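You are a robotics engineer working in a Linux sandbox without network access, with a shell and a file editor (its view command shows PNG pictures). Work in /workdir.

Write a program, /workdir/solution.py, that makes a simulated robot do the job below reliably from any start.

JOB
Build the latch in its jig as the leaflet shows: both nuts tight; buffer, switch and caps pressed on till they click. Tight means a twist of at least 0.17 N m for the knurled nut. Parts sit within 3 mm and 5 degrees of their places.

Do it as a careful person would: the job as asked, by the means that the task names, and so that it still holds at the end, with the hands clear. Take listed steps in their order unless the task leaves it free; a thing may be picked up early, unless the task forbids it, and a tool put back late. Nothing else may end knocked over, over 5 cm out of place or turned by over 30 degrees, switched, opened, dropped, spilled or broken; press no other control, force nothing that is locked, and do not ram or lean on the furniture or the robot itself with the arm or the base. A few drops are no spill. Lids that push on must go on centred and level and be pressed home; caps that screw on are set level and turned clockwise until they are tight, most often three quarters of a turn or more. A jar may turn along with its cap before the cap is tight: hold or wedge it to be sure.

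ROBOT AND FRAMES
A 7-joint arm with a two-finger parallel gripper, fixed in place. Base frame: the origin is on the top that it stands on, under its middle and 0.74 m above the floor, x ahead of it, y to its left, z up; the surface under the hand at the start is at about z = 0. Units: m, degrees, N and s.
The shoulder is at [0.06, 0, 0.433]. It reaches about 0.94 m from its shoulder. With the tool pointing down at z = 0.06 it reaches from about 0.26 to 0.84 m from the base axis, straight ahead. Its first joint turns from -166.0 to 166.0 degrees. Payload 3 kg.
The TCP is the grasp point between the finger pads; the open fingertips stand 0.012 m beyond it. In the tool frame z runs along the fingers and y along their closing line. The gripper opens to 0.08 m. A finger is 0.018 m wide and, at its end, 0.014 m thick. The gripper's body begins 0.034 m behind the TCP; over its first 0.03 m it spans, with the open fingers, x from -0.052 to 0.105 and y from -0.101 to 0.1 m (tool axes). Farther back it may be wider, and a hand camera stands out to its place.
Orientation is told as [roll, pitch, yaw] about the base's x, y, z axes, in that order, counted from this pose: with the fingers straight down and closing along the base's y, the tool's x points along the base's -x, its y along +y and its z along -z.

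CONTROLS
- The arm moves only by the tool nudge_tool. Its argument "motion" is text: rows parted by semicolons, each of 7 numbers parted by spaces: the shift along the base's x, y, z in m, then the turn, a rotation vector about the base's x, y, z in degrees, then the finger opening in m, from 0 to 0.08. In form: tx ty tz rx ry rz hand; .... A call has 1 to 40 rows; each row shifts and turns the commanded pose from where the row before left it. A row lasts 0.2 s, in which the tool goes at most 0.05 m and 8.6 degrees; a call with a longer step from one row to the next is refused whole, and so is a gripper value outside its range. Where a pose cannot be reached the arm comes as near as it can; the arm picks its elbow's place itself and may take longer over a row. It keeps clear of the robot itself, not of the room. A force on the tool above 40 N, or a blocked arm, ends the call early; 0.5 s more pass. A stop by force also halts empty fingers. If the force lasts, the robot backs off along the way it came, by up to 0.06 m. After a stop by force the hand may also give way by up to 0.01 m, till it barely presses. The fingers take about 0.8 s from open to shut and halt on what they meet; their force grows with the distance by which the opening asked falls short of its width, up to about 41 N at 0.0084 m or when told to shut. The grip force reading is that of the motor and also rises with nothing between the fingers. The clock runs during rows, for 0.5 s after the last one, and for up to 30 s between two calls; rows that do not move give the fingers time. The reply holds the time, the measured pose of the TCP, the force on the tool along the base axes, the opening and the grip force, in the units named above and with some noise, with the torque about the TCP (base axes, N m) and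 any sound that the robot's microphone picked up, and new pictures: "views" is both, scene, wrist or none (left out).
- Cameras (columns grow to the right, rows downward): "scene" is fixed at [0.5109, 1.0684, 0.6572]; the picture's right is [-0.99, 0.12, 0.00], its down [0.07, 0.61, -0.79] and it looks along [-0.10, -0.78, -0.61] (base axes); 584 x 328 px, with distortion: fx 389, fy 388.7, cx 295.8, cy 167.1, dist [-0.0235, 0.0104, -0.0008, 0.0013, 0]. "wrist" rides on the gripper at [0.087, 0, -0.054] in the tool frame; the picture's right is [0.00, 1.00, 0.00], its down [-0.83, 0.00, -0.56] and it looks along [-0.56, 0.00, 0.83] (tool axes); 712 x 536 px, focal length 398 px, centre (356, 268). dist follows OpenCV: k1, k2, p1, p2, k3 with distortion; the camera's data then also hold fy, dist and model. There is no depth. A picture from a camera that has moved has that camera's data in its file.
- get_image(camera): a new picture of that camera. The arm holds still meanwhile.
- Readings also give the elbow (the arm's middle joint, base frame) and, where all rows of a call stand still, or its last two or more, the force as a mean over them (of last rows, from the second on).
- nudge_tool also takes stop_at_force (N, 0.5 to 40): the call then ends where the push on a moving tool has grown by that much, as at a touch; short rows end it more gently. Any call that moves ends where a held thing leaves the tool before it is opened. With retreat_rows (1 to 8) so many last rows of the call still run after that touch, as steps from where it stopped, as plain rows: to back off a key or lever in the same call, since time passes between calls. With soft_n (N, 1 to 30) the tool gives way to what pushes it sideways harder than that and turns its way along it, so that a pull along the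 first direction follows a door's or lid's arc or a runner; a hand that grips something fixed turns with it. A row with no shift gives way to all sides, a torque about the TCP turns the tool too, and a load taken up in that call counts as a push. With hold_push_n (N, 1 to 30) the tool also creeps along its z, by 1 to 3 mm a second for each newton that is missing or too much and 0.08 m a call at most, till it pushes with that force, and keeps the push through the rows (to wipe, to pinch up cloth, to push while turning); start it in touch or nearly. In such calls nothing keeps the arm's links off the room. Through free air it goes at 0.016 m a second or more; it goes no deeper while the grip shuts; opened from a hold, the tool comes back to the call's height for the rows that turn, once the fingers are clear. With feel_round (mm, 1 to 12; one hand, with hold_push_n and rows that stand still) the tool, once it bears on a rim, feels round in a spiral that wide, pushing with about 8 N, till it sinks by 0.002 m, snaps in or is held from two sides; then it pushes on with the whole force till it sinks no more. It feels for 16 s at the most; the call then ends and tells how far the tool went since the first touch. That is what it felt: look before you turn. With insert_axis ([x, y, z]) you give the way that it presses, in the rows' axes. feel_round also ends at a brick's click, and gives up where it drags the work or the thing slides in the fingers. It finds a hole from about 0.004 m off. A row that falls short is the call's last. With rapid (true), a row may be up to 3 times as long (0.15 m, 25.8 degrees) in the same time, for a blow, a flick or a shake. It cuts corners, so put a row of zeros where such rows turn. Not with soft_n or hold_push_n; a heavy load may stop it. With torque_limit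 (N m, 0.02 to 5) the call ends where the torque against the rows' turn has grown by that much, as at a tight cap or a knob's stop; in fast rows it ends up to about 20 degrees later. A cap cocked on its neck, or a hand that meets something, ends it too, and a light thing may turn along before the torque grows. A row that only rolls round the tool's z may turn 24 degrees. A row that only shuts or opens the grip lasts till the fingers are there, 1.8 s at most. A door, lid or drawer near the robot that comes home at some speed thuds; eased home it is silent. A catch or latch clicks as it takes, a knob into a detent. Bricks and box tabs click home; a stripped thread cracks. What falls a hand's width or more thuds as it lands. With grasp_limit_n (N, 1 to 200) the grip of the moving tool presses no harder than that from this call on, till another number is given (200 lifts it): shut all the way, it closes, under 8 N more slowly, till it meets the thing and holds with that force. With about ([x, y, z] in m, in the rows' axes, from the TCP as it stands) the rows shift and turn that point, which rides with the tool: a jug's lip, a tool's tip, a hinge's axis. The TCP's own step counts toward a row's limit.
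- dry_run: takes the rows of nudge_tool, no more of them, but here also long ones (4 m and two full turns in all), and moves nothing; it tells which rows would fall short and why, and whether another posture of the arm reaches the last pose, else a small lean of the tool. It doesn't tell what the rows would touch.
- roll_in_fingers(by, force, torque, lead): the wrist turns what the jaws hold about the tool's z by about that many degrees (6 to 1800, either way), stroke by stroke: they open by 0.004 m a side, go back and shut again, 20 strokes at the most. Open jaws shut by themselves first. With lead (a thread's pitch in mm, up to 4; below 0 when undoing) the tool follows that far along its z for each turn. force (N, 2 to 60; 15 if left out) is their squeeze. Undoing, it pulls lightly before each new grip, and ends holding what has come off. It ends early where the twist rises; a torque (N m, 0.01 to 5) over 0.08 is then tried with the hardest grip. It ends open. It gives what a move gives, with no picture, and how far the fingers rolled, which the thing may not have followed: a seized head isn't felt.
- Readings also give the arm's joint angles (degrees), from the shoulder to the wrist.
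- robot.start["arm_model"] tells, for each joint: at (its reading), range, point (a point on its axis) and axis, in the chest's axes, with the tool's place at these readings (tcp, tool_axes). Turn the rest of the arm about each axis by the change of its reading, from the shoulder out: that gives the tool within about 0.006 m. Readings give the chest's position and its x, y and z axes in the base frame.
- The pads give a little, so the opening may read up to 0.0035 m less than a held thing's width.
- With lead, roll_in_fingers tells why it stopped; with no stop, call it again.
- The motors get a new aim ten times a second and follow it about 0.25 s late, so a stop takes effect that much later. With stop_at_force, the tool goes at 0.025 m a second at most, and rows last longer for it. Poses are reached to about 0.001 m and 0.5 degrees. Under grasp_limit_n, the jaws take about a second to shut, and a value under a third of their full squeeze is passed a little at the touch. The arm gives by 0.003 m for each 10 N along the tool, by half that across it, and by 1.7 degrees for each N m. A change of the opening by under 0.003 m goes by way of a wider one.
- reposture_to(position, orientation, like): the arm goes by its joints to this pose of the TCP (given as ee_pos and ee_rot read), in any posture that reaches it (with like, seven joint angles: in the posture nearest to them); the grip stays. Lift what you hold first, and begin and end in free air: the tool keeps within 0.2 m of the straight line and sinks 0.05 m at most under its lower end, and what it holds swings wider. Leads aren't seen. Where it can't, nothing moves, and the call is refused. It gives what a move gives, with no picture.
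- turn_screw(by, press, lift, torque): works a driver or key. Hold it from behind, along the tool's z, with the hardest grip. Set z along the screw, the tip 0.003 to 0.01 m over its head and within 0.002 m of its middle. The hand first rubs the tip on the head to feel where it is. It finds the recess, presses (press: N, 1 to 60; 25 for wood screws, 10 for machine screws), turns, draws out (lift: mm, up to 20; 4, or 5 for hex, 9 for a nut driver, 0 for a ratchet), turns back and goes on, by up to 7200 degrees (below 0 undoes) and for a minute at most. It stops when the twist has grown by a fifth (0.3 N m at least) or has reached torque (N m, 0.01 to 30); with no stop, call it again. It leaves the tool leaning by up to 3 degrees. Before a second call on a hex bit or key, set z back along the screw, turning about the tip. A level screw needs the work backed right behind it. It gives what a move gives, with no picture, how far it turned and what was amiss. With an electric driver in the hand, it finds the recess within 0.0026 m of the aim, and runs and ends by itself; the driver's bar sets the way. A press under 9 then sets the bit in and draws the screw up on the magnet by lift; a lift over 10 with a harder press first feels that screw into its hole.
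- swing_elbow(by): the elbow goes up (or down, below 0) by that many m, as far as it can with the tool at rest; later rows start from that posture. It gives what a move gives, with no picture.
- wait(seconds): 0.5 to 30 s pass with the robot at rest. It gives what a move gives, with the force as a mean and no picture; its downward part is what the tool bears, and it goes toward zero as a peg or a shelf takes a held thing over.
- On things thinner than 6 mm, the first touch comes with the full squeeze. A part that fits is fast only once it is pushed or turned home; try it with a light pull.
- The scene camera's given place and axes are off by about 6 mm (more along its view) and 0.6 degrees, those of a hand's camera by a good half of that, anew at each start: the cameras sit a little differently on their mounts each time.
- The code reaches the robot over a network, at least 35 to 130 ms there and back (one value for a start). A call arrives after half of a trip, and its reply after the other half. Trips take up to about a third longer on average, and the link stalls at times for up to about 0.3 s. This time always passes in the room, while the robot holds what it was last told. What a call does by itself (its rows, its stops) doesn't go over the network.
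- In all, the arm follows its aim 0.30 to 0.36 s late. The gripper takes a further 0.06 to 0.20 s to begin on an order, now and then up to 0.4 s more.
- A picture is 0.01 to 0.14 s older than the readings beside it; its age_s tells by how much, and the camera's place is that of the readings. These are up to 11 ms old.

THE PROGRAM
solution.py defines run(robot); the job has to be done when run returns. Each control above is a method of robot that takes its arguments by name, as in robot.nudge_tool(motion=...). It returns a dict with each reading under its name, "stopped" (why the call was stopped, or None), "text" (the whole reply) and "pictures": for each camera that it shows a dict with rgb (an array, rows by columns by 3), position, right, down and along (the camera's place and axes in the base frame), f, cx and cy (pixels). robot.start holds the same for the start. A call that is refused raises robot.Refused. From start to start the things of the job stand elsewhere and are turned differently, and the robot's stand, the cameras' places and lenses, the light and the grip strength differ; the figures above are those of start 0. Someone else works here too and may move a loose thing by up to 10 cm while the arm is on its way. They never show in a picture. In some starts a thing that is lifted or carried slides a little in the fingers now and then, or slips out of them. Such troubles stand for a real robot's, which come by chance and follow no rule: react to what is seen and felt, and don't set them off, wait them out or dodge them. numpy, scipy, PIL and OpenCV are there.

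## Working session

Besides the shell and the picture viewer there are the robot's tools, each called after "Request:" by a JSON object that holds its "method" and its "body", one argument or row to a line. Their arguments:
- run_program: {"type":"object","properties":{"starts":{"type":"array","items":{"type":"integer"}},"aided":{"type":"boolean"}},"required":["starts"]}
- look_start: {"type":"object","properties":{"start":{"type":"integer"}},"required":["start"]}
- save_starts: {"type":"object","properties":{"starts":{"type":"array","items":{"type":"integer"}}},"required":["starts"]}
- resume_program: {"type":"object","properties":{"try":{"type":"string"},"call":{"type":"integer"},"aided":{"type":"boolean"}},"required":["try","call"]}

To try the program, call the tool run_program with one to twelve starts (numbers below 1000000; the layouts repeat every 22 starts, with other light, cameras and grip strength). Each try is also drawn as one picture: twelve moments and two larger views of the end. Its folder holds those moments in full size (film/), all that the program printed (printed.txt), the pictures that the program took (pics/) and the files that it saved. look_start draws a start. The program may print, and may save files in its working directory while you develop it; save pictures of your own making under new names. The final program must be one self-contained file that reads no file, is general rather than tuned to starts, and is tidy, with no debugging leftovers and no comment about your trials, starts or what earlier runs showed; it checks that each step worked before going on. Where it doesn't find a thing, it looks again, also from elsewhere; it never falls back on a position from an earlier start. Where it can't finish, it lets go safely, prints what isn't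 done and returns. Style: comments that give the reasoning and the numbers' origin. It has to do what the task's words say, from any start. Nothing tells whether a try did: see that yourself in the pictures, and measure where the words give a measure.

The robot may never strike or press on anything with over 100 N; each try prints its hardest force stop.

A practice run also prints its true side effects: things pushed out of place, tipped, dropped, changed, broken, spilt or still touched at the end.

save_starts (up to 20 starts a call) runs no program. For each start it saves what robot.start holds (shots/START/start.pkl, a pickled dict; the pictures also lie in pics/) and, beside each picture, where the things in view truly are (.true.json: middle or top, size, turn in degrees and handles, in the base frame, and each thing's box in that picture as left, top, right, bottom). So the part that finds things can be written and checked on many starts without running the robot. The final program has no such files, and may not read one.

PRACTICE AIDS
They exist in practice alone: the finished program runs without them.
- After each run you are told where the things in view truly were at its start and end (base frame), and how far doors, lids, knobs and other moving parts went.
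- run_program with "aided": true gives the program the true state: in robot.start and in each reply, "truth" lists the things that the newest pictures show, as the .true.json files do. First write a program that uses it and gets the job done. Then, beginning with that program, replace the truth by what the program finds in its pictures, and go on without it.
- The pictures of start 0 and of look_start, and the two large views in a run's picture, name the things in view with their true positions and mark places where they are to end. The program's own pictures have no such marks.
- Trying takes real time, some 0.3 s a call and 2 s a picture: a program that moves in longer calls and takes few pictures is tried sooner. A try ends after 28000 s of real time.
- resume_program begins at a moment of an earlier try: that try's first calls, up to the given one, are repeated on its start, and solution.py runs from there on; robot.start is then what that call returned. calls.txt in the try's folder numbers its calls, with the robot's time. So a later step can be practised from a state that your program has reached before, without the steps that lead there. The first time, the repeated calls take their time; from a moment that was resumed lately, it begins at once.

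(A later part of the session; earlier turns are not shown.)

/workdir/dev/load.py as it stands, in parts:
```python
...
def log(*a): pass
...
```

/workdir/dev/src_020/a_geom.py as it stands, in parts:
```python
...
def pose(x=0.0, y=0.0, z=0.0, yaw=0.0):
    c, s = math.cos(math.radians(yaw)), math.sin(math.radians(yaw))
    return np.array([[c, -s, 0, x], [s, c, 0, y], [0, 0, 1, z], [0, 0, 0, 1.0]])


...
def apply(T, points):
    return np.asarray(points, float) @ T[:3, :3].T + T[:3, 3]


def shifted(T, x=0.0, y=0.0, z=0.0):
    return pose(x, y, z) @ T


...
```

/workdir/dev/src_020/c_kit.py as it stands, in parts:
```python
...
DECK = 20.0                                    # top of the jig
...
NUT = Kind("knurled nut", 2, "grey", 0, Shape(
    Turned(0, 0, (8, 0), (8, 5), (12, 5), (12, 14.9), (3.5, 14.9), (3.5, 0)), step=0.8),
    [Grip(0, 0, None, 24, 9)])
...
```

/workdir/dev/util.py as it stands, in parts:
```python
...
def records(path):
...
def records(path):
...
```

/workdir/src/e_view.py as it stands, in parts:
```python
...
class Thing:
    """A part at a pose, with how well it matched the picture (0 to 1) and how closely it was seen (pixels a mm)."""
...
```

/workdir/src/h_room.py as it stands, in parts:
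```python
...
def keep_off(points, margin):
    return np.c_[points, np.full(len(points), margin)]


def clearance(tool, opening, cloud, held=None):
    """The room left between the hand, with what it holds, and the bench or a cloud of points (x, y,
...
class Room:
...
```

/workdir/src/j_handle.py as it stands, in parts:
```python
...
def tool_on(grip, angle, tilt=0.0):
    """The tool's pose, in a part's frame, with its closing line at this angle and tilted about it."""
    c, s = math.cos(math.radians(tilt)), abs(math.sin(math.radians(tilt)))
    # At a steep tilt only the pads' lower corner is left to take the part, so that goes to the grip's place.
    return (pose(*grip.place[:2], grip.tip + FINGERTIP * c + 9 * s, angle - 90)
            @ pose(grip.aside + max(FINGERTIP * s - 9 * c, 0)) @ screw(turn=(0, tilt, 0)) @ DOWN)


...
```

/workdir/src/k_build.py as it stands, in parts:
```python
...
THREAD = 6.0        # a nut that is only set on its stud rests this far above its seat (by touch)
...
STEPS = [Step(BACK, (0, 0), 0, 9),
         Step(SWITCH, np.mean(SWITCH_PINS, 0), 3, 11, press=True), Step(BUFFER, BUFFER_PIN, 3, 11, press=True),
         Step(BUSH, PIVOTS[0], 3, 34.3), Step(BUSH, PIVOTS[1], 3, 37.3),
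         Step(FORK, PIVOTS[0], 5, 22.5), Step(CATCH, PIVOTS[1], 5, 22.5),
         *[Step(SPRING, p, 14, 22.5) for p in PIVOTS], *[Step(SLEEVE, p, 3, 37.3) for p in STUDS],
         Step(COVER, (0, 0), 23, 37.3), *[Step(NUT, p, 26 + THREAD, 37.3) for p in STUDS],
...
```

```bash
cd /workdir && cat dev/x_over.py; ls runs | tail -12; for r in 022 023 024 025 026 027 028; do echo == $r; cat runs/${r}_*/printed.txt | cut -c1-260; done; cat src/f_stray.py
```

```text
def run(robot):
    s=begin(robot);arm,room=s.arm,s.room
    step=STEPS[9];goal=s.goal_of(step)
    for _ in range(3):
        if s.fetch(s.locate(SLEEVE,goal),goal): break
    tool=room.jig@pose(92,-(51.85+14.3+7+20),21,0)@DOWN
    s.travel(shifted(tool,z=40),look=False)
    arm.follow(line(arm.aim,tool,5)+[tool]*2)
    sign=1
    for extra in (2,4,5,6,7,10):
        res=[]
        for rep in range(4):
            w=arm.width;t=arm.reply['time'];arm.opening=13.2+extra;row=[]
            for k in range(2):
                sign=-sign
                arm.roll(sign*6*(1+rep%2),6);row.append((round(arm.reply['time']-t,1),round(arm.width,1)))
            res.append(row);arm.set_fingers(0)
        print(extra,res)
    s.let_go(20,40)
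021_start35
021_start38
021_start40
021_start41
021_start43
022_start38
023_start38
024_start38
025_start38
026_start38
027_start38
028_start38
== 022
travel True 0.1
stopped in row 38: the force on the tool changed by as much as was asked; the commanded pose now lies on the row's line, as far along as the tool got [-2.65 13.43 30.1 ] [-0.2, 0.2, 0.4] True
6 [-2.65 13.43 30.1 ] [-1.9, -0.1, 6.6] True
10 [-2.65 13.43 30.1 ] [-2.6, 0.1, 9.0] True
15 [-2.65 13.43 30.1 ] [-3.4, 0.2, 14.5] True
20 [-2.65 13.43 30.1 ] [-6.0, 0.6, 20.6] True
from 18.0 to 22
1.6 21.9
{}
{}
{}
2.8 21.9
from 18.0 to 20
1.6 20.1
{}
{}
{}
2.8 20.1
from 10.0 to 30
1.6 30.099999999999998
{}
{}
{}
2.9 30.099999999999998
from 18.1 to 22
1.6 22.2
{}
{}
{}
2.8 22.2
== 023
held 13.2
no way
== 024
held 13.299999999999999
True
stopped in row 18: the force on the tool changed by as much as was asked; the commanded pose now lies on the row's line, as far along as the tool got 77.14591595450142 [-0.2, 0.0, 0.2]
extra 4 gap 10.7 w 13.3 17.2 2.5 None [0.0, 0.2, 0.4]
extra 4 gap 8.6 w 13.2 17.2 2.3 None [0.5, -0.2, -1.0]
extra 4 gap 7.7 w 12.8 17.1 2.3 None [-0.2, -0.1, -0.5]
extra 4 gap 6.2 w 13.2 17.0 2.4 None [-0.7, -0.6, -0.4]
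extra 4 gap 4.4 w 13.3 17.5 2.6 None [0.4, -0.1, 0.4]
extra 4 gap 4.4 w 13.0 17.2 2.4 None [0.6, -0.4, 0.3]
extra 4 gap 2.3 w 13.3 17.4 2.7 None [1.1, -0.5, -0.3]
extra 2 gap 12.6 w 13.1 15.2 2.3 None [0.4, 0.4, -0.4]
extra 2 gap 9.1 w 13.0 14.8 2.3 None [-0.3, -0.4, 0.6]
extra 2 gap 7.0 w 13.0 15.0 2.4 None [1.0, 0.6, 0.2]
extra 2 gap 6.1 w 13.1 15.2 2.3 None [-0.2, -0.2, -0.5]
extra 2 gap 5.0 w 13.2 15.3 2.4 None [-0.4, 0.1, -0.5]
extra 2 gap 4.2 w 13.2 15.6 2.4 None [-0.3, -0.7, -0.3]
extra 2 gap 3.3 w 13.5 16.1 2.4 None [0.9, -0.3, 0.5]
extra 7 gap 11.4 w 13.1 20.0 2.7 None [-0.3, -0.8, -0.5]
extra 7 gap 9.3 w 13.3 20.5 2.6 None [-1.1, -0.3, 0.4]
extra 7 gap 6.3 w 13.2 20.2 2.8 None [-0.7, 0.5, 0.2]
extra 7 gap 6.1 w 13.3 20.3 2.6 None [1.2, -0.3, 0.1]
extra 7 gap 5.2 w 13.3 20.1 2.7 None [0.5, 0.1, 0.4]
extra 7 gap 4.0 w 13.2 20.2 2.5 None [-0.2, 0.6, 0.0]
extra 7 gap 3.3 w 13.0 20.2 2.8 None [0.4, -0.6, 0.3]
== 025
True
yaw 0 depth 2.0 model 24.3 w 20.2 (True, 24.4, 1.6, 24.3, 2.1)
yaw 0 depth 3.2 model 24.3 w 20.1 (True, 24.2, 2.9, 23.8, 5.8)
yaw 0 depth 6.6 model 24.3 w 20.2 (True, 24.2, 1.6, 24.0, 4.7)
yaw 0 depth 10.7 model 24.3 w 19.8 (True, 24.4, 2.0, 24.0, 5.1)
yaw 0 depth 12.8 model 24.3 w 20.0 (True, 24.4, 2.0, 24.0, 5.8)
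yaw 0 depth 17.3 model 24.3 w 20.0 (True, 24.2, 1.5, 24.1, 3.7)
0 20 final gap 6.1 20.2 None [-0.7, -0.4, 0.1]
0 20 final gap 4.1 19.9 None [0.7, -0.6, -0.5]
0 20 final gap 2.8 20.0 None [-0.5, -0.7, 0.8]
0 20 final gap 1.5 20.1 None [-0.5, -0.3, -0.4]
20 24 final gap 6.3 24.0 None [-0.6, -1.1, 0.4]
20 24 final gap 5.0 24.1 None [-0.1, -0.5, 0.6]
20 24 final gap 1.8 23.9 None [0.3, -0.3, -0.2]
20 24 final gap 2.4 24.0 None [-0.5, -0.9, -0.3]
20 22 final gap 6.3 21.9 None [-0.8, 1.2, 0.3]
20 22 final gap 5.3 22.1 None [0.4, 0.3, 0.1]
20 22 final gap 1.9 21.8 None [-0.3, -0.2, -0.2]
20 22 final gap 0.8 21.6 stopped in row 2: th [0.1, -0.4, -0.3]
True
yaw 90 depth 2.5 model 9 w 0.0 (True, 9.0, 1.1, 8.9, 3.0)
yaw 90 depth 5.9 model 9 w 0.0 (True, 9.1, 1.4, 9.1, 2.9)
yaw 90 depth 12.0 model 9 w 0.0 (True, 8.9, 2.9, 8.8, 7.8)
== 026
  repress True
170 16.2 0 4 [30.16  5.1  28.2 ] [(17.7, 1.5, '', 'POP')]
  repress True
170 16.2 14 4 [29.94  5.17 27.9 ] [(18.5, 1.3, '', 'POP')]
  repress True
170 16.2 0 2.5 [29.87  6.93 27.9 ] [(18.5, 1.8, '', 'POP')]
  repress True
170 19 0 4 [30.3   6.51 31.2 ] [(17.6, 1.6, '', ''), (17.8, 1.6, '', ''), (17.9, 1.4, '', ''), (17.8, 1.6, '', ''), (17.8, 1.3, '', '')]
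10 16.2 0 4 [29.66  6.58 27.3 ] [(18.0, 1.6, '', ''), (18.0, 1.6, '', ''), (17.9, 1.6, '', ''), (18.0, 1.6, '', ''), (18.0, 1.6, '', '')]
170 16.2 0 4 [30.23  5.73 28.7 ] [(18.0, 1.6, '', 'POP')]
  repress True
== 027
+4 [(13.4, 17.1, ''), (10.3, 17.3, ''), (7.2, 17.3, ''), (7.2, 17.3, ''), (6.2, 17.4, ''), (5.0, 17.4, ''), (2.9, 17.4, 'HIT')]
+10 [(12.7, 23.3, ''), (9.8, 23.1, ''), (8.9, 23.4, ''), (7.6, 23.3, ''), (5.4, 23.3, '')]
+2 [(13.2, 15.3, ''), (10.5, 14.7, ''), (7.4, 15.5, ''), (7.4, 14.8, ''), (6.6, 14.4, ''), (4.7, 15.3, 'HIT')]
ramp [(12.3, 17.0, ''), (9.1, 17.2, ''), (8.4, 17.2, ''), (6.4, 15.0, 'HIT')]
two [(13.7, 16.8, ''), (9.6, 16.9, ''), (8.9, 16.8, ''), (6.9, 17.0, 'HIT')]
limit [(12.7, 16.7, ''), (9.6, 16.9, ''), (7.9, 18.0, ''), (6.9, 16.6, ''), (5.7, 16.6, ''), (5.7, 20.0, 'HIT')]
== 028
2 [[(1.6, 15.1), (2.6, 15.1)], [(1.8, 14.9), (3.0, 14.9)], [(1.6, 15.4), (2.5, 15.4)], [(1.8, 15.1), (3.0, 15.1)]]
4 [[(1.6, 17.1), (2.6, 17.1)], [(1.1, 17.2), (2.2, 17.2)], [(1.6, 16.9), (2.5, 16.9)], [(1.8, 17.1), (2.9, 17.1)]]
5 [[(1.6, 18.1), (2.5, 18.1)], [(1.8, 18.2), (3.0, 18.2)], [(1.6, 18.2), (2.5, 18.2)], [(1.1, 17.9), (2.3, 17.9)]]
6 [[(1.6, 19.0), (2.6, 19.0)], [(1.1, 18.8), (2.3, 18.8)], [(1.6, 19.0), (2.6, 19.0)], [(1.3, 19.1), (2.5, 19.1)]]
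7 [[(1.6, 20.3), (2.6, 20.3)], [(1.2, 20.2), (2.4, 20.2)], [(1.6, 19.9), (2.5, 19.9)], [(1.1, 20.2), (2.2, 20.2)]]
10 [[(1.6, 23.1), (2.5, 23.1)], [(1.8, 22.9), (2.9, 22.9)], [(1.6, 23.0), (2.5, 23.0)], [(1.8, 22.9), (3.0, 22.9)]]
# ---------------------------------------------------------------------------------------------
# Finding a part that has fallen, and may lie anyhow: on its side, upside down, or against something
# ---------------------------------------------------------------------------------------------

# The likeness of a true pose is mostly 0.65 to 0.85, and that of a wrong one under 0.55.
LIKE, BARELY_LIKE = 0.6, 0.5


class Clues:
    """The edges in a view that may belong to a stray part: those next to its colour that none of
    the known shapes accounts for, sorted by direction."""
    DIRECTIONS = 6
    UNKNOWN = 0.2       # what a hidden or accounted-for pixel counts; a good edge counts about 0.7

    def __init__(self, view, colour, known):
        self.view, self.maps = view, {}
        taken = np.zeros_like(view.blind)
        for shape, at in known:
            pixels = view.project(apply(at, shape.points))
            taken[tuple(np.rint(pixels[view.inside(pixels)]).astype(int).T[::-1])] = 1
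        self.taken = (spread(taken, 3) | view.blind) > 0
        tensor = view.gradients()
        total = tensor[..., 0] + tensor[..., 2] + 1e-3
        steepness = np.sqrt(total)
        self.strength = (np.maximum(steepness - Fit.STEEP / 2, 0) / (steepness + Fit.STEEP)
                         * spread(view.colours[colour].astype(np.uint8), 2) * ~self.taken)
        along = [heading(180 * i / self.DIRECTIONS) for i in range(self.DIRECTIONS)]
        self.edges = [(self.strength * (tensor @ (x * x, x * y, y * y) / total) ** 2).astype(np.float32) for x, y, _ in along]

    def density(self, spots, radius):
        """How much there is of them within about this radius of each spot; -1 out of sight."""
        view = self.view
        blur = 0.6 * radius * view.scale(spots.mean((0, 1)))
        weights = [cv2.GaussianBlur(image.astype(np.float32), (0, 0), blur) for image in (self.strength, ~self.taken)]
        pixels = view.project(spots)
        strength, free = (view.sample(image, pixels) for image in weights)
        return np.where(view.inside(pixels) & (free > 0.15), strength / (free + 0.3), -1)

    def scores(self, shape, at, poses, slack):
        """How well a shape's edges meet them, give or take `slack` mm, at each of many poses near this one."""
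        view = self.view
        reach = max(1, round(slack * view.scale(apply(at, shape.middle))))
        if reach not in self.maps:
            maps = [np.maximum(cv2.blur(spread(edges, reach), (reach | 1,) * 2), self.UNKNOWN * self.taken) for edges in self.edges]
            self.maps[reach] = np.pad(maps, ((0, 0), (1, 1), (1, 1)), constant_values=self.UNKNOWN)
        k, _ = shape.seen_edges(apply(inv(at), view.eye))
        k = k[::math.ceil(len(k) / (50 if slack > 1.5 else 120))]
        along = view.directions(shape, at, k)
        sort = np.rint(np.arctan2(along[:, 1], along[:, 0]) / np.pi * self.DIRECTIONS).astype(int) % self.DIRECTIONS
        pixels = view.project(shape.points[k] @ poses[:, :3, :3].transpose(0, 2, 1) + poses[:, None, :3, 3])
        columns, rows = np.moveaxis(np.clip(pixels + 1.5, 0, view.size + 1).astype(int), -1, 0)
        return self.maps[reach][sort, rows, columns].mean(1)


def attitudes(kind):
    """Turns about 20 degrees apart that cover all the ways a part may lie. The plates are too wide to overturn."""
    for lean in range(0, 41 if kind.dark is not None else 91 if kind.reversible else 181, 18):
        for towards in np.linspace(0, 360, max(1, round(18 * math.sin(math.radians(lean)))), endpoint=False):
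            for yaw in np.arange(0, max(kind.period, 1), 20):
                yield screw(turn=lean * heading(towards)) @ pose(yaw=yaw) @ pose(*-kind.shape.middle)


def likely_spots(clues, shape, near, reach=170.0):
    """Places round `near`, the likeliest first, at which all the views that show them have unexplained edges."""
    step = max(3.0, shape.size / 6)
    x, z = np.arange(-reach, reach, step), np.arange(4.0, 75, step)
    spots = np.stack(np.meshgrid(near[0] + x, near[1] + x, z), -1).reshape(len(x), -1, 3)
    densities = np.array([clue.density(spots, shape.size) for clue in clues]).reshape(len(clues), -1)
    seen, spots = densities >= 0, spots.reshape(-1, 3)
    worth = (np.sqrt(np.maximum(densities, 0)).sum(0) / np.maximum(seen.sum(0), 2)
             * np.where(seen, densities, 1).min(0) ** 0.25 * (seen.sum(0) >= min(2, len(clues))))
    worth /= 1 + np.square(np.linalg.norm((spots - near)[:, :2], axis=1) / 120)
    while worth.max() > 0.01:
        spot = spots[np.argmax(worth)]
        yield spot
        worth[np.linalg.norm((spots - spot) * (1, 1, 0.4), axis=1) < 1.2 * shape.size] = 0


def search_spot(clues, kind, spot):
    """Poses of a part round a spot that suit the clues: tried on a grid, then refined by ever smaller random steps."""
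    shape, slack, chance = kind.shape, kind.shape.size / 6, np.random.default_rng(0)

    def best_of(at, poses):
        poses[:, 2, 3] -= np.minimum((poses[:, 2, :3] @ shape.hull.T).min(1) + poses[:, 2, 3], 0)      # not into the bench
        scores = sum(clue.scores(shape, at, poses, slack) for clue in clues)
        return scores.max(), poses[np.argmax(scores)]

    grid = np.array([pose(*spot + np.multiply(cell, (1.3, 1.3, 2)) * slack) for cell in itertools.product(range(-2, 3), repeat=3)])
    found = [best_of(pose(*spot) @ turn, grid @ turn) for turn in attitudes(kind)]
    for keep in (40, 20, 10, 6):
        found.sort(key=lambda entry: -entry[0])
        moves = np.tile(np.eye(4), (400, 1, 1))
        moves[1:, :3, :3] = Rotation.from_rotvec(chance.normal(0, 0.8 * slack / shape.size, (399, 3))).as_matrix()
        moves[1:, :3, 3] = chance.normal(0, 0.6 * slack, (399, 3))
        slack = max(0.55 * slack, 0.5)
        frames = [(pose(*apply(at, shape.middle)), at) for _, at in found[:keep]]
        found = [best_of(at, frame @ moves @ inv(frame) @ at) for frame, at in frames]
    return [at for _, at in found]


def likeness(views, kind, at, screens):
    """How well a part's edges and colour show at this pose, from 0 to 1. One view alone earns only half."""
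    shape, scores = kind.shape, []
    for view in views:
        k, _ = view.edges_of(shape, at, screens)
        if len(k) > 0.4 * len(shape.seen_edges(apply(inv(at), view.eye))[0]):
            pixels = view.project(apply(at, shape.points[k]))
            offsets, steepness = view.edge_offsets(pixels, view.directions(shape, at, k)[:, ::-1] * (1, -1), 2)
            colour = share_of(view, Thing(kind, at), view.colours[kind.colour])[0]
            scores.append(np.mean(steepness / (steepness + Fit.STEEP / 2) * np.exp(-0.5 * offsets ** 2)) * min(1, 0.4 + colour))
    return sum(scores) / max(len(scores), 2)


def verify(views, kind, at, screens):
    """Fits a part, free to move in all ways, to several views."""
    at = Fit(views, kind.shape, at, (2, 2, 2, 6, 6, 6), reaches=(4, 3, 2, 2, 1.5), screens=screens).at
    at = Fit(views, kind.shape, at, (1, 1, 1, 3, 3, 3), reaches=(1.5, 1.5), screens=screens).at
    return Thing(kind, at, likeness(views, kind, at, screens), 2.0)


def brought_to_rest(views, thing, screens):
    """Pictures leave a small part's lean open by several degrees, but one that lies still does so on a
    face of its hull. Returns the part lying so, unless that suits the views clearly worse."""
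    kind, shape, at = thing.kind, thing.kind.shape, thing.at
    if kind.reversible and lean_of(at) > 90:
        at = at @ screw((0, 0, shape.low[2] + shape.high[2]), (180, 0, 0))
    faces = ConvexHull(shape.hull).equations
    normals = faces[:, :3] @ at[:3, :3].T
    angles = np.degrees(np.arccos(np.clip(-normals[:, 2], -1, 1)))
    i = np.argmin(-faces @ np.r_[shape.middle, 1] + 0.05 * angles + 100 * (angles > 15))
    centre = pose(*thing.middle)
    rest = centre @ screw(turn=unit(np.cross(normals[i], (0, 0, -1))) * angles[i]) @ inv(centre) @ at
    foot = rest[2, 3] if lean_of(rest) < 1 else apply(rest, shape.hull)[:, 2].min()
    on_bench = foot < 2.5
    rest = Fit(views, shape, shifted(rest, z=-foot * on_bench), (2, 2, 0 if on_bench else 2, 0, 0, 6),
               reaches=(3, 2, 1.5), screens=screens).at
    score = likeness(views, kind, rest, screens)
    return Thing(kind, rest, max(score, thing.score), 2.0) if score > thing.score - 0.08 else Thing(kind, at, thing.score, 2.0)


def find_stray(views, kind, near, latch, others, goal):
    """The likeliest part of this kind, however it lies, that is none of the `others` and no part of
    the latch; or None. It may well have slid down to its goal by itself, so that is tried first."""
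    clues = [Clues(view, kind.colour, latch + [(thing.kind.shape, thing.at) for thing in others]) for view in views]
    taken = [thing.middle for thing in others if thing.kind is kind]
    taken += [apply(at, shape.middle) for shape, at in latch if shape is kind.shape]
    spots, best = itertools.islice(likely_spots(clues, kind.shape, near), 4), None
    for poses in itertools.chain([[goal]], (search_spot(clues, kind, spot) for spot in spots)):
        things = [verify(views, kind, at, latch) for at in poses] + [best]
        best = max((thing for thing in things if thing and all(np.linalg.norm(thing.middle - place) > 4 for place in taken)),
                   key=lambda thing: thing.score, default=None)
        log('  stray', kind.name, best and (best.middle, round(lean_of(best.at)), round(best.score, 2)))
        if best and best.score > LIKE:
            break
    return brought_to_rest(views, best, latch) if best and best.score > BARELY_LIKE else None


def odd_patches(view, kind, others):
    """Places on the bench where a view has a patch of a kind's colour, and of about its size, that none of the `others` covers."""
    covered = view.blind.copy()
    for thing in others:
        if view.inside(view.project(thing.middle), -100):
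            covered |= spread(view.silhouette(thing.kind.shape, thing.at), 3)
    mask = cv2.morphologyEx((view.colours[kind.colour] > covered).astype(np.uint8), cv2.MORPH_OPEN, np.ones((3, 3)))
    _, _, boxes, middles = cv2.connectedComponentsWithStats(mask)
    for area, middle in zip(boxes[1:, 4], middles[1:]):
        place = view.on_level(middle, 8)
        if view.scale(place) > 0.7 and 0.25 < area / view.scale(place) ** 2 / kind.shape.area < 4:
            yield place
```

View /workdir/start0/pics/000_scene.png

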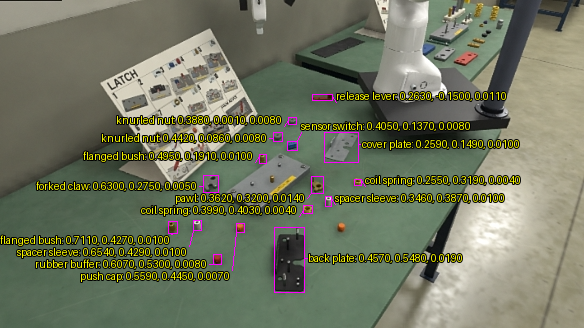

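```bash
cd /workdir && export OMP_NUM_THREADS=1 && cat dev/load.py; grep -h "heard" runs/021_*/log.txt | sed 's/^\[[0-9]*\] *//' | sort | uniq -c | sort -rn | head -20; cat > /tmp/u1.py <<'E'
exec(open('/workdir/dev/util.py').read())
import glob
for run in sorted(glob.glob('runs/021_*')):
    R=records(run)
    free=np.array([r['wrist_torque'][2] for n,kw,r in R[:150] if n=='nudge_tool' and isinstance(r,dict) and r['ee_pos'][2]>0.08])
    print(run,len(R),'free',free.mean().round(3),free.std().round(3))
    L=open(run+'/log.txt').read().splitlines()
    seqs=[];cur=None
    for l in L:
        if ' twist ' in l:
            v=eval(l.split('twist')[1].split(']')[0]+']');g=l.split()[-1]
            if cur is None: cur=[];seqs.append((g,cur))
            cur.append(v[2])
        elif 'stroke' in l or 'placed' in l: cur=None
    for g,s in seqs[:4]: print('  ',g,len(s),' '.join(str(int(round(100*x))) for x in s[:45]))
E
python3 /tmp/u1.py
```

```text
import glob,pickle,json,time,sys
def log(*a): pass
def log_call(*a): pass
def checkpoint(*a): pass
for _f in sorted(glob.glob('/workdir/src/*.py')): exec(compile(open(_f).read(),_f,'exec'))
np.set_printoptions(precision=2,suppress=True,linewidth=170,legacy="1.25")
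BYNAME={k.name:k for k in KINDS}
def truepose(t):
    k=BYNAME[t['name']];m=k.shape.middle
    return pose(t['centre'][0]*1000,t['centre'][1]*1000,0,t['yaw'])@pose(-m[0],-m[1],0)
def truth(i):
    d={}
    for c in ('scene','wrist'):
        for t in json.load(open(f'/workdir/shots/{i%22}/pics/000_{c}.true.json'))['things']:
            if t['name'] in BYNAME: d[(t['name'],tuple(t['centre']))]=t
    return list(d.values())
     32 heard: snap
      3 heard: pop
runs/021_start25 1251 free 0.004 0.021
   27.7 60 9 13 4 11 7 1 9 11 12 15 14 16 19 16 22 22 26 21 26 27 27 21 24 18 18 19 17 16 13 11 10 5 8 17 20 28 27 32 17 22 20 22 21 19 16
   28.0 60 14 13 11 5 8 11 21 20 23 30 27 24 29 20 22 17 16 9 15 7 3 8 11 17 22 29 31 29 27 24 20 23 17 16 10 11 10 4 10 14 20 29 23 25 26
   28.5 60 9 9 10 9 2 7 11 7 15 9 15 21 18 19 23 21 24 27 28 30 26 21 24 19 20 17 15 15 7 5 1 10 14 23 24 16 26 28 22 19 17 16 14 18 13
   28.1 60 10 4 3 2 12 16 24 25 31 26 21 24 18 16 18 13 11 12 7 5 8 12 18 26 30 27 29 22 24 21 15 14 17 14 7 1 12 18 21 28 28 33 26 23 21
runs/021_start31 1639 free 0.004 0.018
   23.3 60 7 6 7 9 11 19 16 15 15 13 22 20 20 21 29 19 17 17 12 18 17 15 13 13 6 5 4 11 15 18 22 22 20 19 19 18 13 13 15 13 11 1 8 10 12
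   22.4 60 17 17 25 25 27 21 19 21 17 16 13 9 10 8 2 7 18 20 25 26 22 22 20 25 13 10 15 10 11 5 5 9 12 20 24 28 22 27 22 11 16 20 16 12 10
   23.4 60 -1 1 4 11 14 19 24 27 22 13 18 16 16 14 11 14 10 6 7 11 16 23 23 24 23 22 19 22 15 14 13 10 7 1 10 17 19 27 31 24 25 20 16 15 18
   23.9 60 12 12 6 0 4 12 12 18 22 28 22 22 20 16 15 7 10 11 10 9 5 10 18 22 26 27 20 21 14 17 15 11 11 11 6 2 11 14 22 26 30 22 22 22 20
runs/021_start33 805 free 0.001 0.02
   43.0 60 10 9 11 10 16 18 23 16 17 20 20 30 22 19 14 15 13 5 10 19 19 29 30 31 33 37 37 40 34 34 38 29 27 28 21 18 13 13 7 0 12 26 30 34 43
   43.0 60 10 9 6 12 11 14 18 22 23 23 24 31 36 39 35 40 39 40 38 38 26 30 28 30 20 19 5 8 5 11 19 27 37 40 43 36 34 32 32 30 32 21 20 11 5
runs/021_start35 875 free 0.002 0.017
   30.6 60 8 7 9 8 10 14 12 12 9 8 10 10 17 15 17 20 19 21 27 26 32 34 34 35 31 30 26 24 25 25 17 18 16 13 6 8 16 19 29 27 35 36 33 28 29
   30.9 60 6 3 8 9 6 12 16 13 23 21 26 26 30 29 30 23 21 25 22 19 17 16 10 11 11 10 15 22 30 34 40 30 30 16 27 28 21 20 22 18 11 8 7 12 20
runs/021_start38 1705 free 0.003 0.018
   26.3 60 12 15 11 7 12 10 10 12 15 5 11 3 4 8 15 15 16 16 26 16 24 21 29 24 19 20 15 14 18 12 9 9 6 4 13 16 17 21 29 25 23 23 19 18 15
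   26.0 60 14 18 17 9 8 2 8 15 12 20 26 26 24 21 17 18 17 16 14 10 11 3 7 12 20 25 31 27 22 21 22 21 17 13 14 8 10 4 6 15 22 22 29 29 25
   26.1 60 22 19 17 17 19 16 8 3 4 4 12 17 20 26 27 25 20 20 21 25 15 11 9 1 5 5 12 15 24 30 23 25 22 21 20 22 12 11 7 7 4 7 17 22 28
   25.9 60 29 25 22 23 25 19 14 11 14 9 7 5 8 21 21 22 27 20 27 20 20 16 14 12 11 8 -1 8 12 17 26 28 24 24 13 19 18 14 11 10 8 3 4 12 18
runs/021_start40 1832 free 0.004 0.02
   24.1 60 4 10 10 10 16 15 16 15 18 20 18 25 26 19 23 22 20 17 16 15 16 11 10 7 0 9 16 17 22 27 19 18 21 21 15 13 16 12 10 10 5 4 16 18 22
   24.5 60 19 23 25 23 23 19 21 16 15 12 6 8 5 2 8 12 16 23 26 13 24 22 20 15 14 10 12 3 6 2 8 13 19 20 28 19 22 17 15 18 17 16 13 11 8
   23.8 60 0 6 13 17 24 29 23 23 16 18 15 9 15 12 10 9 4 9 15 18 17 24 24 21 19 17 20 16 16 9 7 5 2 8 16 20 24 23 21 21 19 17 10 13 8
   23.4 60 7 9 11 7 14 17 21 27 23 27 23 20 14 10 10 13 8 3 1 10 11 18 27 25 28 23 19 17 15 12 13 13 10 8 3 11 17 19 24 14 22 19 20 18 13
runs/021_start41 988 free -0.001 0.02
   28.1 60 8 8 14 11 14 14 12 19 26 23 25 26 34 25 32 27 23 25 23 23 20 13 19 14 11 8 14 21 22 26 32 29 29 28 28 24 21 18 19 16 15 9 8 12 23
   27.9 60 15 21 26 31 29 30 30 28 26 24 22 16 17 18 14 5 6 15 16 27 33 30 28 27 26 27 21 15 16 16 8 11 7 14 21 31 29 33 27 28 26 25 21 17 19
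   28.1 60 10 7 8 4 5 12 18 16 14 26 19 25 24 29 26 33 30 29 33 26 28 23 20 21 19 6 14 12 10 17 16 24 26 32 31 26 26 24 21 14 23 20 16 13 16
runs/021_start43 1226 free 0.002 0.02
   29.1 60 5 9 10 8 11 11 13 11 7 13 14 15 16 17 22 17 29 26 24 26 32 35 29 25 26 25 23 21 21 19 18 11 13 8 16 20 24 33 17 34 22 28 29 15 22
   29.2 60 21 18 23 19 13 10 7 9 14 21 27 31 36 32 25 32 25 24 22 22 15 11 12 8 4 18 25 30 38 35 30 26 26 18 20 21 15 15 8 11 11 14 26 29 32
   29.2 60 8 8 7 15 14 11 14 20 16 23 15 19 25 24 23 20 18 18 18 13 12 10 10 15 22 26 31 32 29 30 29 21 16 25 18 21 14 9 11 5 5 19 26 31 32
   28.9 60 29 35 32 27 29 24 22 23 16 12 12 13 7 14 17 23 29 34 31 25 27 27 27 22 17 15 17 11 7 8 16 20 29 30 38 31 24 28 25 23 17 17 16 12 4
```

```bash
cd /workdir && export OMP_NUM_THREADS=1 && cat > /tmp/u2.py <<'E'
exec(open('/workdir/dev/util.py').read())
room=Room();room.jig=pose(480,250,0,0)
plate=shifted(room.jig,z=DECK)
for st in STEPS:
    goal=plate@pose(*st.place,st.level)
    if len(room.fitted)>1:
        cloud=room.cloud();parts=np.vstack([keep_off(apply(t.at,t.kind.shape.skin),0.3) for t in room.fitted[1:]])
        print(st.kind.name,st.place)
        for g in st.kind.grips[:1]:
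          for early in sorted({0,g.early/2,g.early}):
            row=[]
            for a in (range(0,180,10) if g.angle is None else [g.angle]):
                tool=shifted(goal@tool_on(g,a),z=early)
                row.append(f"{a:.0f}:{clearance(tool,g.width+3,cloud):.1f}/{clearance(tool,g.width+12,cloud):.1f}/{clearance(tool,g.width+12,parts):.1f}")
            print('  early',early,' '.join(row))
    room.fitted.append(Thing(st.kind,shifted(goal,z=-THREAD*(st.kind is NUT))))
E
python3 /tmp/u2.py
```

```text
rubber buffer (-4, 17)
  early 0 0:0.8/-2.2/20.0 10:-2.0/-2.6/18.6 20:-4.2/-5.6/18.3 30:-6.2/-7.0/19.5 40:-7.0/-7.0/19.5 50:-7.0/-6.2/18.9 60:-7.0/-4.6/20.0 70:-5.9/-4.1/20.0 80:-4.8/-4.0/20.0 90:-3.6/-3.5/20.0 100:-4.3/-3.8/20.0 110:-5.1/-2.1/20.0 120:-5.9/-3.4/20.0 130:-7.0/-4.7/20.0 140:-7.0/-6.7/20.0 150:-7.0/-7.0/20.0 160:-6.6/-7.0/20.0 170:-4.7/-5.3/20.0
flanged bush (-28, 2)
  early 0 0:-0.8/-2.9/-1.2 10:-2.2/-4.4/-4.4 20:-2.9/-5.2/-5.2 30:-2.2/-6.4/-6.4 40:-2.0/-6.3/-6.3 50:-2.5/-5.6/-5.6 60:-2.0/-3.9/-3.9 70:-0.2/-3.1/-1.4 80:0.6/-3.3/2.4 90:1.7/-2.8/6.9 100:0.5/-3.3/9.2 110:-0.0/-3.2/11.7 120:-0.1/-2.5/14.4 130:-1.1/-3.7/13.6 140:-0.2/-4.5/11.1 150:-0.2/-4.3/8.7 160:-0.2/-4.6/6.1 170:-1.2/-3.5/2.7
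  early 4.0 0:-0.8/-0.9/-0.9 10:-1.7/-3.4/-3.4 20:-2.7/-3.9/-3.9 30:-2.0/-4.2/-4.2 40:-1.8/-4.2/-4.2 50:-2.2/-4.2/-4.2 60:-2.0/-3.9/-3.9 70:-0.2/-3.1/-1.4 80:0.6/-3.3/2.4 90:1.7/-2.8/6.9 100:0.5/-3.3/9.2 110:-0.0/-3.2/11.7 120:-0.1/-2.5/14.4 130:-0.6/-2.3/13.6 140:-0.2/-2.3/11.1 150:0.2/-2.3/8.7 160:-0.2/-2.3/6.1 170:-0.6/-2.3/2.7
  early 8 0:0.9/0.3/0.8 10:-0.2/-0.2/-0.2 20:-0.2/-0.2/-0.2 30:-0.2/-0.7/-0.7 40:-0.2/-0.2/-0.2 50:-0.2/-1.4/-0.2 60:-0.2/-2.1/-0.6 70:-0.1/-2.1/-0.2 80:0.6/-2.1/2.4 90:1.7/-2.1/6.9 100:0.5/-2.1/9.2 110:-0.0/-2.1/11.7 120:0.2/-2.1/14.4 130:1.2/0.4/14.0 140:2.5/1.7/11.6 150:2.7/0.2/9.4 160:2.4/0.5/6.9 170:1.8/0.6/4.0
flanged bush (30, 6)
  early 0 0:2.9/0.3/0.3 10:3.7/1.7/1.9 20:3.9/1.7/5.8 30:1.1/0.5/10.3 40:-0.9/-2.6/14.0 50:-1.8/-4.4/16.9 60:-2.7/-5.4/19.2 70:-3.1/-6.4/20.0 80:-2.9/-6.8/20.0 90:-2.3/-6.8/17.8 100:-3.0/-6.8/15.3 110:-2.9/-6.5/11.9 120:-2.8/-5.4/7.7 130:-1.7/-4.6/3.3 140:-0.7/-2.8/0.7 150:1.1/-1.7/0.9 160:2.0/-2.1/1.7 170:2.5/1.3/1.3
  early 4.0 0:4.6/0.3/0.3 10:4.7/1.9/1.9 20:4.4/4.4/5.8 30:1.1/0.5/10.3 40:-0.9/-2.6/14.0 50:-1.8/-4.4/16.9 60:-2.7/-5.4/19.2 70:-3.1/-6.1/20.0 80:-2.9/-6.1/20.0 90:-2.3/-6.1/17.8 100:-3.0/-6.1/15.3 110:-2.9/-6.1/11.9 120:-2.8/-5.4/7.7 130:-1.7/-4.6/3.3 140:-0.7/-2.8/0.7 150:1.1/-0.8/0.9 160:2.6/0.5/1.7 170:3.1/1.3/1.3
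  early 8 0:4.7/1.9/1.9 10:4.7/3.3/3.3 20:4.4/4.4/6.7 30:1.1/0.5/10.8 40:-0.9/-2.1/14.4 50:-1.8/-2.1/17.2 60:-2.1/-2.1/19.5 70:-2.1/-2.1/20.0 80:-2.1/-2.1/20.0 90:-2.1/-2.1/18.1 100:-2.1/-2.1/15.7 110:-2.1/-2.1/12.4 120:-2.1/-2.1/8.4 130:-1.7/-2.1/4.6 140:-0.7/-2.1/2.2 150:1.1/-0.8/2.5 160:4.0/1.2/3.2 170:4.8/2.0/2.9
forked claw (-28, 2)
  early 0 141:-2.3/-2.3/8.9
  early 3.0 141:0.7/0.7/10.0
  early 6 141:3.3/3.3/11.7
pawl (30, 6)
  early 0 0:0.2/0.2/0.2 10:-2.3/-2.3/-2.3 20:-3.5/-3.8/-3.8 30:-3.8/-4.7/-3.8 40:-3.8/-5.6/-3.8 50:-3.5/-5.4/-3.8 60:-3.8/-5.7/-3.8 70:-3.8/-5.1/-3.8 80:-3.6/-3.8/-3.8 90:-2.8/-2.8/-2.8 100:-0.2/-0.2/-0.2 110:1.9/1.9/1.9 120:3.5/3.5/3.5 130:4.5/4.8/4.9 140:3.1/3.1/4.6 150:1.7/1.7/3.8 160:1.7/1.7/3.8 170:1.7/1.7/2.2
coil spring (-28, 2)
  early 0 0:-0.5/-2.5/-0.5 10:-2.4/-2.4/-2.4 20:-3.2/-3.2/-3.2 30:-3.2/-3.2/-3.2 40:-3.2/-3.2/-3.2 50:-3.2/-3.2/-3.2 60:-3.2/-4.5/-3.2 70:-2.1/-5.1/-1.9 80:-2.0/-5.1/1.9 90:-1.3/-5.1/1.9 100:-2.0/-5.1/1.9 110:-2.1/-5.1/1.9 120:-1.7/-3.8/1.9 130:-1.3/-1.3/1.9 140:-1.3/-1.3/1.9 150:-1.1/-1.7/1.9 160:-1.3/-2.5/1.9 170:-1.3/-2.5/1.9
  early 2.5 0:0.4/-1.0/0.4 10:-0.7/-0.7/-0.7 20:-0.7/-0.7/-0.7 30:-0.7/-2.5/-2.5 40:-0.7/-2.8/-2.8 50:-0.7/-2.8/-2.8 60:-1.6/-2.6/-2.3 70:-2.1/-2.6/-0.7 80:-2.0/-2.6/2.3 90:-1.3/-2.6/4.4 100:-2.0/-2.6/4.4 110:-2.1/-2.6/4.4 120:-1.7/-2.6/4.4 130:0.4/0.4/4.4 140:1.2/1.2/4.4 150:0.3/-0.8/4.4 160:1.2/-1.0/4.4 170:1.2/-1.0/3.8
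  early 5 0:2.5/0.0/2.7 10:1.8/0.8/1.8 20:1.8/1.2/1.2 30:0.8/-1.0/-1.0 40:0.9/-1.0/-1.0 50:-0.1/-1.0/-1.0 60:-0.1/-1.0/-1.0 70:-0.1/-0.1/1.8 80:-0.1/-0.1/3.1 90:-0.1/-0.1/6.9 100:-0.1/-0.1/6.9 110:-0.1/-0.1/6.9 120:-0.1/-0.1/6.9 130:0.8/0.8/6.9 140:3.7/3.7/6.9 150:2.1/-0.3/6.9 160:2.8/0.4/6.9 170:3.1/0.8/5.1
coil spring (30, 6)
  early 0 0:1.7/-0.8/-0.8 10:1.8/0.8/0.8 20:-1.2/-1.2/-1.2 30:-4.4/-4.4/-4.4 40:-7.0/-6.6/-6.6 50:-7.4/-7.4/-7.4 60:-7.1/-6.9/-6.9 70:-5.1/-5.1/-4.7 80:-5.1/-5.1/-1.7 90:-5.1/-5.1/1.3 100:-5.1/-5.1/1.9 110:-5.1/-5.1/2.2 120:-4.5/-5.1/1.9 130:-3.6/-5.1/1.9 140:-2.3/-4.0/-0.6 150:-0.4/-1.7/-1.2 160:1.5/-2.0/-0.6 170:1.9/-0.9/-0.9
  early 2.5 0:2.9/0.1/0.1 10:1.8/1.8/1.8 20:-1.2/-1.2/-1.2 30:-4.4/-4.4/-4.4 40:-7.0/-6.6/-6.6 50:-7.4/-7.4/-7.4 60:-7.1/-6.9/-6.9 70:-5.0/-4.7/-4.7 80:-2.6/-2.6/-1.7 90:-2.6/-2.6/1.3 100:-2.6/-2.6/4.2 110:-2.6/-2.6/4.6 120:-2.6/-2.6/4.4 130:-2.6/-2.6/3.8 140:-2.3/-2.6/0.3 150:-0.4/-1.7/0.1 160:2.5/-1.0/0.3 170:2.8/0.1/0.1
  early 5 0:4.2/2.6/2.6 10:1.8/1.8/1.8 20:-1.2/-1.2/-1.2 30:-4.4/-4.4/-4.4 40:-7.0/-6.6/-6.6 50:-7.4/-7.4/-7.4 60:-7.2/-7.0/-7.0 70:-5.0/-4.7/-4.7 80:-1.7/-1.7/-1.7 90:-0.1/-0.1/1.3 100:-0.1/-0.1/4.2 110:-0.1/-0.1/7.0 120:-0.1/-0.1/6.9 130:-0.1/-0.1/5.1 140:-0.1/-0.1/2.6 150:-0.1/-0.1/2.6 160:2.9/1.4/2.6 170:3.9/2.4/2.6
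spacer sleeve (-61, 9)
  early 0 0:-2.1/-3.9/-3.9 10:-2.1/-3.0/-3.0 20:-1.2/-2.1/-2.1 30:0.5/0.5/0.5 40:1.4/1.4/1.4 50:-1.8/-1.8/-1.8 60:-3.5/-5.2/-5.2 70:-4.0/-7.2/-7.2 80:-4.0/-7.2/-7.2 90:-3.4/-7.0/-7.0 100:-4.0/-7.2/-7.2 110:-3.9/-7.2/-7.2 120:-3.4/-6.5/-6.5 130:-2.8/-5.0/-5.0 140:-2.1/-3.4/-3.4 150:-2.1/-3.6/-3.6 160:-2.1/-3.6/-3.6 170:-2.1/-3.3/-3.3
spacer sleeve (60, -13)
  early 0 0:0.0/-1.5/-1.5 10:2.3/1.2/1.2 20:4.3/5.1/5.1 30:5.3/7.9/7.9 40:5.3/8.7/10.6 50:5.3/8.4/13.2 60:5.3/5.7/10.9 70:3.3/2.9/8.2 80:3.3/2.7/5.5 90:3.2/2.7/3.2 100:0.4/0.4/0.4 110:-2.1/-2.1/-2.1 120:-2.1/-2.1/-2.1 130:-2.1/-2.4/-2.4 140:-2.1/-2.1/-2.1 150:-2.1/-2.1/-2.1 160:-2.1/-2.3/-2.3 170:-2.1/-2.1/-2.1
cover plate (0, 0)
  early 0 90:7.1/9.2/9.4
knurled nut (-61, 9)
  early 0 0:7.2/6.4/10.5 10:7.2/6.7/9.0 20:9.5/9.5/10.1 30:11.3/9.9/9.9 40:11.4/8.9/8.9 50:11.3/11.0/11.0 60:11.4/14.7/14.7 70:11.4/14.7/14.7 80:11.3/14.7/14.7 90:11.4/14.7/14.7 100:11.3/14.7/14.7 110:11.4/14.7/14.7 120:11.4/14.7/14.7 130:11.3/11.6/14.7 140:8.3/8.1/14.7 150:7.0/6.4/14.7 160:7.4/6.4/14.7 170:7.6/6.4/14.7
knurled nut (60, -13)
  early 0 0:8.5/8.4/12.7 10:11.4/11.9/11.9 20:11.3/13.0/13.0 30:11.3/14.7/14.7 40:11.4/14.7/14.7 50:11.3/14.7/14.7 60:11.4/14.7/14.7 70:11.4/14.7/14.7 80:11.3/14.7/14.7 90:11.4/14.7/14.7 100:11.3/14.7/14.7 110:10.7/10.7/14.7 120:7.0/6.5/14.7 130:5.6/3.5/14.7 140:6.4/3.7/14.7 150:6.6/3.8/13.5 160:6.1/3.6/11.9 170:6.0/4.4/12.6
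release lever (30, 6)
  early 0 141:4.7/4.7/4.7
push cap (-28, 2)
  early 0 0:-3.1/-6.4/-6.4 10:-2.7/-5.3/-5.3 20:-1.6/-2.9/-2.9 30:1.3/1.3/1.3 40:2.1/-0.6/-0.6 50:0.4/-2.3/-2.3 60:0.1/-3.4/-3.4 70:1.0/-3.5/-3.5 80:1.1/-3.4/-3.4 90:0.4/-3.3/-3.3 100:0.9/0.9/0.9 110:3.7/3.7/3.7 120:3.7/3.7/3.7 130:0.0/-0.5/-0.5 140:-2.3/-4.1/-4.1 150:-3.0/-6.0/-6.0 160:-2.7/-6.7/-6.7 170:-2.4/-6.9/-6.9
push cap (30, 6)
  early 0 0:-0.4/-1.8/-1.8 10:2.6/2.6/2.6 20:0.7/0.7/0.7 30:0.7/0.0/0.0 40:0.7/0.2/0.2 50:0.7/0.7/0.7 60:0.7/0.4/0.4 70:0.7/-0.2/-0.2 80:0.7/0.7/0.7 90:2.3/2.3/2.3 100:-0.9/-1.2/-1.2 110:-0.7/-4.8/-4.8 120:-1.2/-4.7/-4.7 130:-1.7/-5.1/-5.1 140:-1.4/-5.3/-5.3 150:-0.6/-5.1/-5.1 160:-1.4/-5.3/-5.3 170:-1.6/-4.1/-4.1
```

```bash
cd /workdir && for r in runs/021_*; do echo $r; grep -h "placed \(forked\|pawl\|release\|sensor\|back\|cover\)" $r/log.txt | cut -c1-100; done; ls runs/021_start38 | grep -v "^im" ; grep -n -B12 -A3 "placed pawl" runs/021_start38/log.txt runs/021_start40/log.txt | cut -c1-230
```

```text
runs/021_start25
[49] placed back plate [ 0.05 -0.14] -0.26 like 0.71 89.4
[64] placed sensor switch [-0.06  0.06] -0.06 like 0.78 116.8
[150] placed forked claw [-0.75 -0.94] 1.66 like 0.64 311.0
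[179] placed pawl [-0.44 -0.56] 0.46 like 0.77 369.6
[290] placed cover plate [ 0.58 -0.12] 0.41 like 0.66 622.9
[1209] placed release lever [ 0.37 -0.2 ] -0.37 like 0.76 1746.3
runs/021_start31
[39] placed back plate [-0.1   0.27] -0.4 like 0.72 74.3
[69] placed sensor switch [ 0.48 -0.54] -179.47 like 0.83 131.3
[132] placed forked claw [-0.2  -0.76] 1.17 like 0.63 274.6
[160] placed pawl [-0.47  0.22] -1.16 like 0.77 332.3
[256] placed cover plate [-0.42  0.21] -0.24 like 0.66 540.8
[1599] placed release lever [ 0.38 -0.4 ] 0.39 like 0.72 2124.5
runs/021_start33
[42] placed back plate [-0.31 -0.14] -0.26 like 0.67 84.8
[57] placed sensor switch [ 0.32 -0.32] 0.19 like 0.8 114.4
[122] placed forked claw [-0.25  0.24] -1.5 like 0.77 267.2
[150] placed pawl [-0.64 -0.02] 0.4 like 0.73 327.1
[239] placed cover plate [-0.01  0.58] 0.9 like 0.65 520.1
[766] placed release lever [ 0.14 -0.13] 0.16 like 0.74 1211.5
runs/021_start35
[47] placed back plate [0.18 0.33] -0.03 like 0.75 112.7
[62] placed sensor switch [ 0.45 -0.06] 179.76 like 0.8 141.0
[140] placed forked claw [0.23 0.59] -1.13 like 0.76 327.9
[190] placed pawl [-0.54 -0.34] -0.23 like 0.76 435.3
[279] placed cover plate [0.16 0.6 ] 0.22 like 0.75 626.8
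[834] placed release lever [0.19 0.  ] 0.18 like 0.78 1428.9
runs/021_start38
[53] placed back plate [ 0.2  -0.01] 0.39 like 0.72 125.2
[68] placed sensor switch [0.24 0.17] 1.09 like 0.78 155.8
[143] placed forked claw [0.13 0.01] -2.17 like 0.76 325.6
[159] placed pawl [-0.42  1.16] -2.86 like 0.76 359.4
[274] placed cover plate [-0.01 -0.35] -0.24 like 0.68 627.1
[1651] placed release lever [ 0.45 -0.87] 0.25 like 0.8 2251.2
runs/021_start40
[44] placed back plate [-0.1  -0.79] -0.13 like 0.67 84.8
[60] placed sensor switch [ 0.24 -0.05] -0.39 like 0.82 117.6
[137] placed forked claw [ 0.03 -0.61] 1.28 like 0.63 298.6
[168] placed pawl [ 0.05 -0.4 ] 0.82 like 0.76 372.4
[260] placed cover plate [0.5  0.35] 0.14 like 0.67 575.5
[1790] placed release lever [ 1.14 -0.11] 2.83 like 0.76 2391.0
runs/021_start41
[39] placed back plate [-0.56  0.39] -0.24 like 0.75 78.2
[56] placed sensor switch [ 0.31 -0.04] -179.91 like 0.79 108.1
[138] placed forked claw [0.72 0.71] -1.59 like 0.74 294.4
[155] placed pawl [ 0.84 -0.09] -0.78 like 0.73 325.5
[265] placed cover plate [ 0.27 -0.18] 0.04 like 0.72 566.9
[948] placed release lever [-0.03  0.76] -0.63 like 0.69 1421.7
runs/021_start43
[59] placed back plate [-0.48 -0.51] -0.09 like 0.67 132.2
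[91] placed sensor switch [ 0.49 -0.46] 179.9 like 0.73 197.9
[227] placed forked claw [-0.66 -1.05] 3.5 like 0.62 519.6
[242] placed pawl [ 0.39 -0.65] -0.53 like 0.65 551.5
[316] placed cover plate [-0.09  0.27] -0.04 like 0.74 719.1
[1185] placed release lever [-0.35 -1.2 ] 0.89 like 0.72 1859.2
calls.txt
film
film.png
log.txt
pics
printed.txt
rec.pkl
solution.py
states.pkl
runs/021_start38/log.txt-101-[145]   seen pawl [-0.07 -0.22 -0.  ] [-0.    0.    0.02] 0.89
runs/021_start38/log.txt-102-[147] approach pawl True True [529.65 -23.69  26.    38.14  -0.     0.  ] 5 13.0 [-27.5, 42.7, 2.6, 124.1, -7.3, 13.4, -32.8]
runs/021_start38/log.txt-103-[147]   seen pawl [-0.   -0.03 -0.  ] [-0.   -0.   -0.04] 0.83
runs/021_start38/log.txt-104-[149] shut 4.2 5 25.7 [0.0, 0.0, 0.5] middle [-13.48   5.32  12.4 ] moved [ 0.02  1.04 -0.  ] [-0.   -0.   -0.34] 0.9
runs/021_start38/log.txt-105-[152]   grip 4.2 [0.   0.25 0.  ] moved [-0.08 -0.02  0.11] [ 0.14 -0.14  0.19] 0.84
runs/021_start38/log.txt-106-[152]   plate [-0.33 -0.38] -0.21 0.84 415
runs/021_start38/log.txt-107-[152] over [368.4  -16.37  51.     1.68   0.28   0.16] early 0.0 room 4.0 [-15.9, 24.1, 0.7, 156.8, 5.3, -1.0, -5.6]
runs/021_start38/log.txt-108-[154] seat err [-1.16 -0.06 17.1 ] [-0.14 -0.22 -0.31] [-0.2, 0.2, -1.4] height 17.2
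runs/021_start38/log.txt-109-[154] checkpoint seat pawl
runs/021_start38/log.txt-110-[155]   grip 4.2 [ 0.   -0.25  0.  ] moved [-0.18 -0.01 -0.03] [-0.05 -0.43  0.08] 0.89
runs/021_start38/log.txt-111-[156]    stopped: stopped in row 3: it sank and bears again, or is held from two sides; the commanded pose is now the measured one
runs/021_start38/log.txt-112-[156] felt err (tool axes) [-0.85  2.43  0.91] height -0.9
runs/021_start38/log.txt:113:[159] placed pawl [-0.42  1.16] -2.86 like 0.76 359.4
runs/021_start38/log.txt-114-[159] checkpoint pawl
runs/021_start38/log.txt-115-[161] approach coil spring False False [228.69 -39.96  15.61 -10.04   2.09  11.82] 19 27.0 [-43.6, 22.6, 5.7, 169.1, 15.5, 0.2, -3.8]
runs/021_start38/log.txt-116-[161]   seen coil spring [ 0.32 -0.1  -0.  ] [ 0.  0. -0.] 0.83
--
runs/021_start40/log.txt-98-[154]   seen pawl [ 0.11 -0.47 -0.  ] [-0.    0.   -0.81] 0.88
runs/021_start40/log.txt-99-[156] approach pawl True True [467.51  50.19  26.   -14.54  -0.     0.  ] 5 13.0 [64.2, 39.9, -7.6, 133.7, 36.4, 8.0, -13.4]
runs/021_start40/log.txt-100-[156]   seen pawl [ 0.18 -0.02 -0.  ] [-0.    0.   -0.09] 0.85
runs/021_start40/log.txt-101-[158] shut 4.5 5 24.2 [0.4, 0.4, 0.2] middle [-13.09  -6.96  13.17] moved [ 0.35 -0.07 -0.  ] [ 0.    0.   -0.58] 0.49
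runs/021_start40/log.txt-102-[161]   grip 4.5 [0.   0.25 0.  ] moved [ 0.06 -0.16  0.09] [-0.17  0.09 -0.17] 0.85
runs/021_start40/log.txt-103-[161]   plate [0.28 0.43] 0.02 0.91 426
runs/021_start40/log.txt-104-[161] over [458.86  28.85  51.73 -83.89  -0.26   0.15] early 0.0 room 2.4 [67.1, 35.5, -29.0, 136.6, 55.8, 19.8, 43.8]
runs/021_start40/log.txt-105-[163] seat err [ 0.69  0.8  17.07] [ 0.21 -0.06 -0.06] [0.6, 0.4, -0.2] height 17.0
runs/021_start40/log.txt-106-[163] checkpoint seat pawl
runs/021_start40/log.txt-107-[164]   grip 4.5 [ 0.  0. -1.] moved [ 0.07 -0.01 -0.  ] [ 0.02 -0.91  0.04] 0.77
runs/021_start40/log.txt-108-[165]    stopped: stopped in row 3: it sank and bears again, or is held from two sides; the commanded pose is now the measured one
runs/021_start40/log.txt-109-[165] felt err (tool axes) [ 3.41 -0.31  2.21] height -1.8
runs/021_start40/log.txt:110:[168] placed pawl [ 0.05 -0.4 ] 0.82 like 0.76 372.4
runs/021_start40/log.txt-111-[168] checkpoint pawl
runs/021_start40/log.txt-112-[170] approach coil spring False True [414.6   45.18  14.   -75.18  -0.     0.  ] 19 27.0 [72.1, 32.5, -15.6, 143.0, 56.9, 9.7, 32.5]
runs/021_start40/log.txt-113-[170]   seen coil spring [-0.12 -0.22 -0.  ] [ 0. -0.  0.] 0.87
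```

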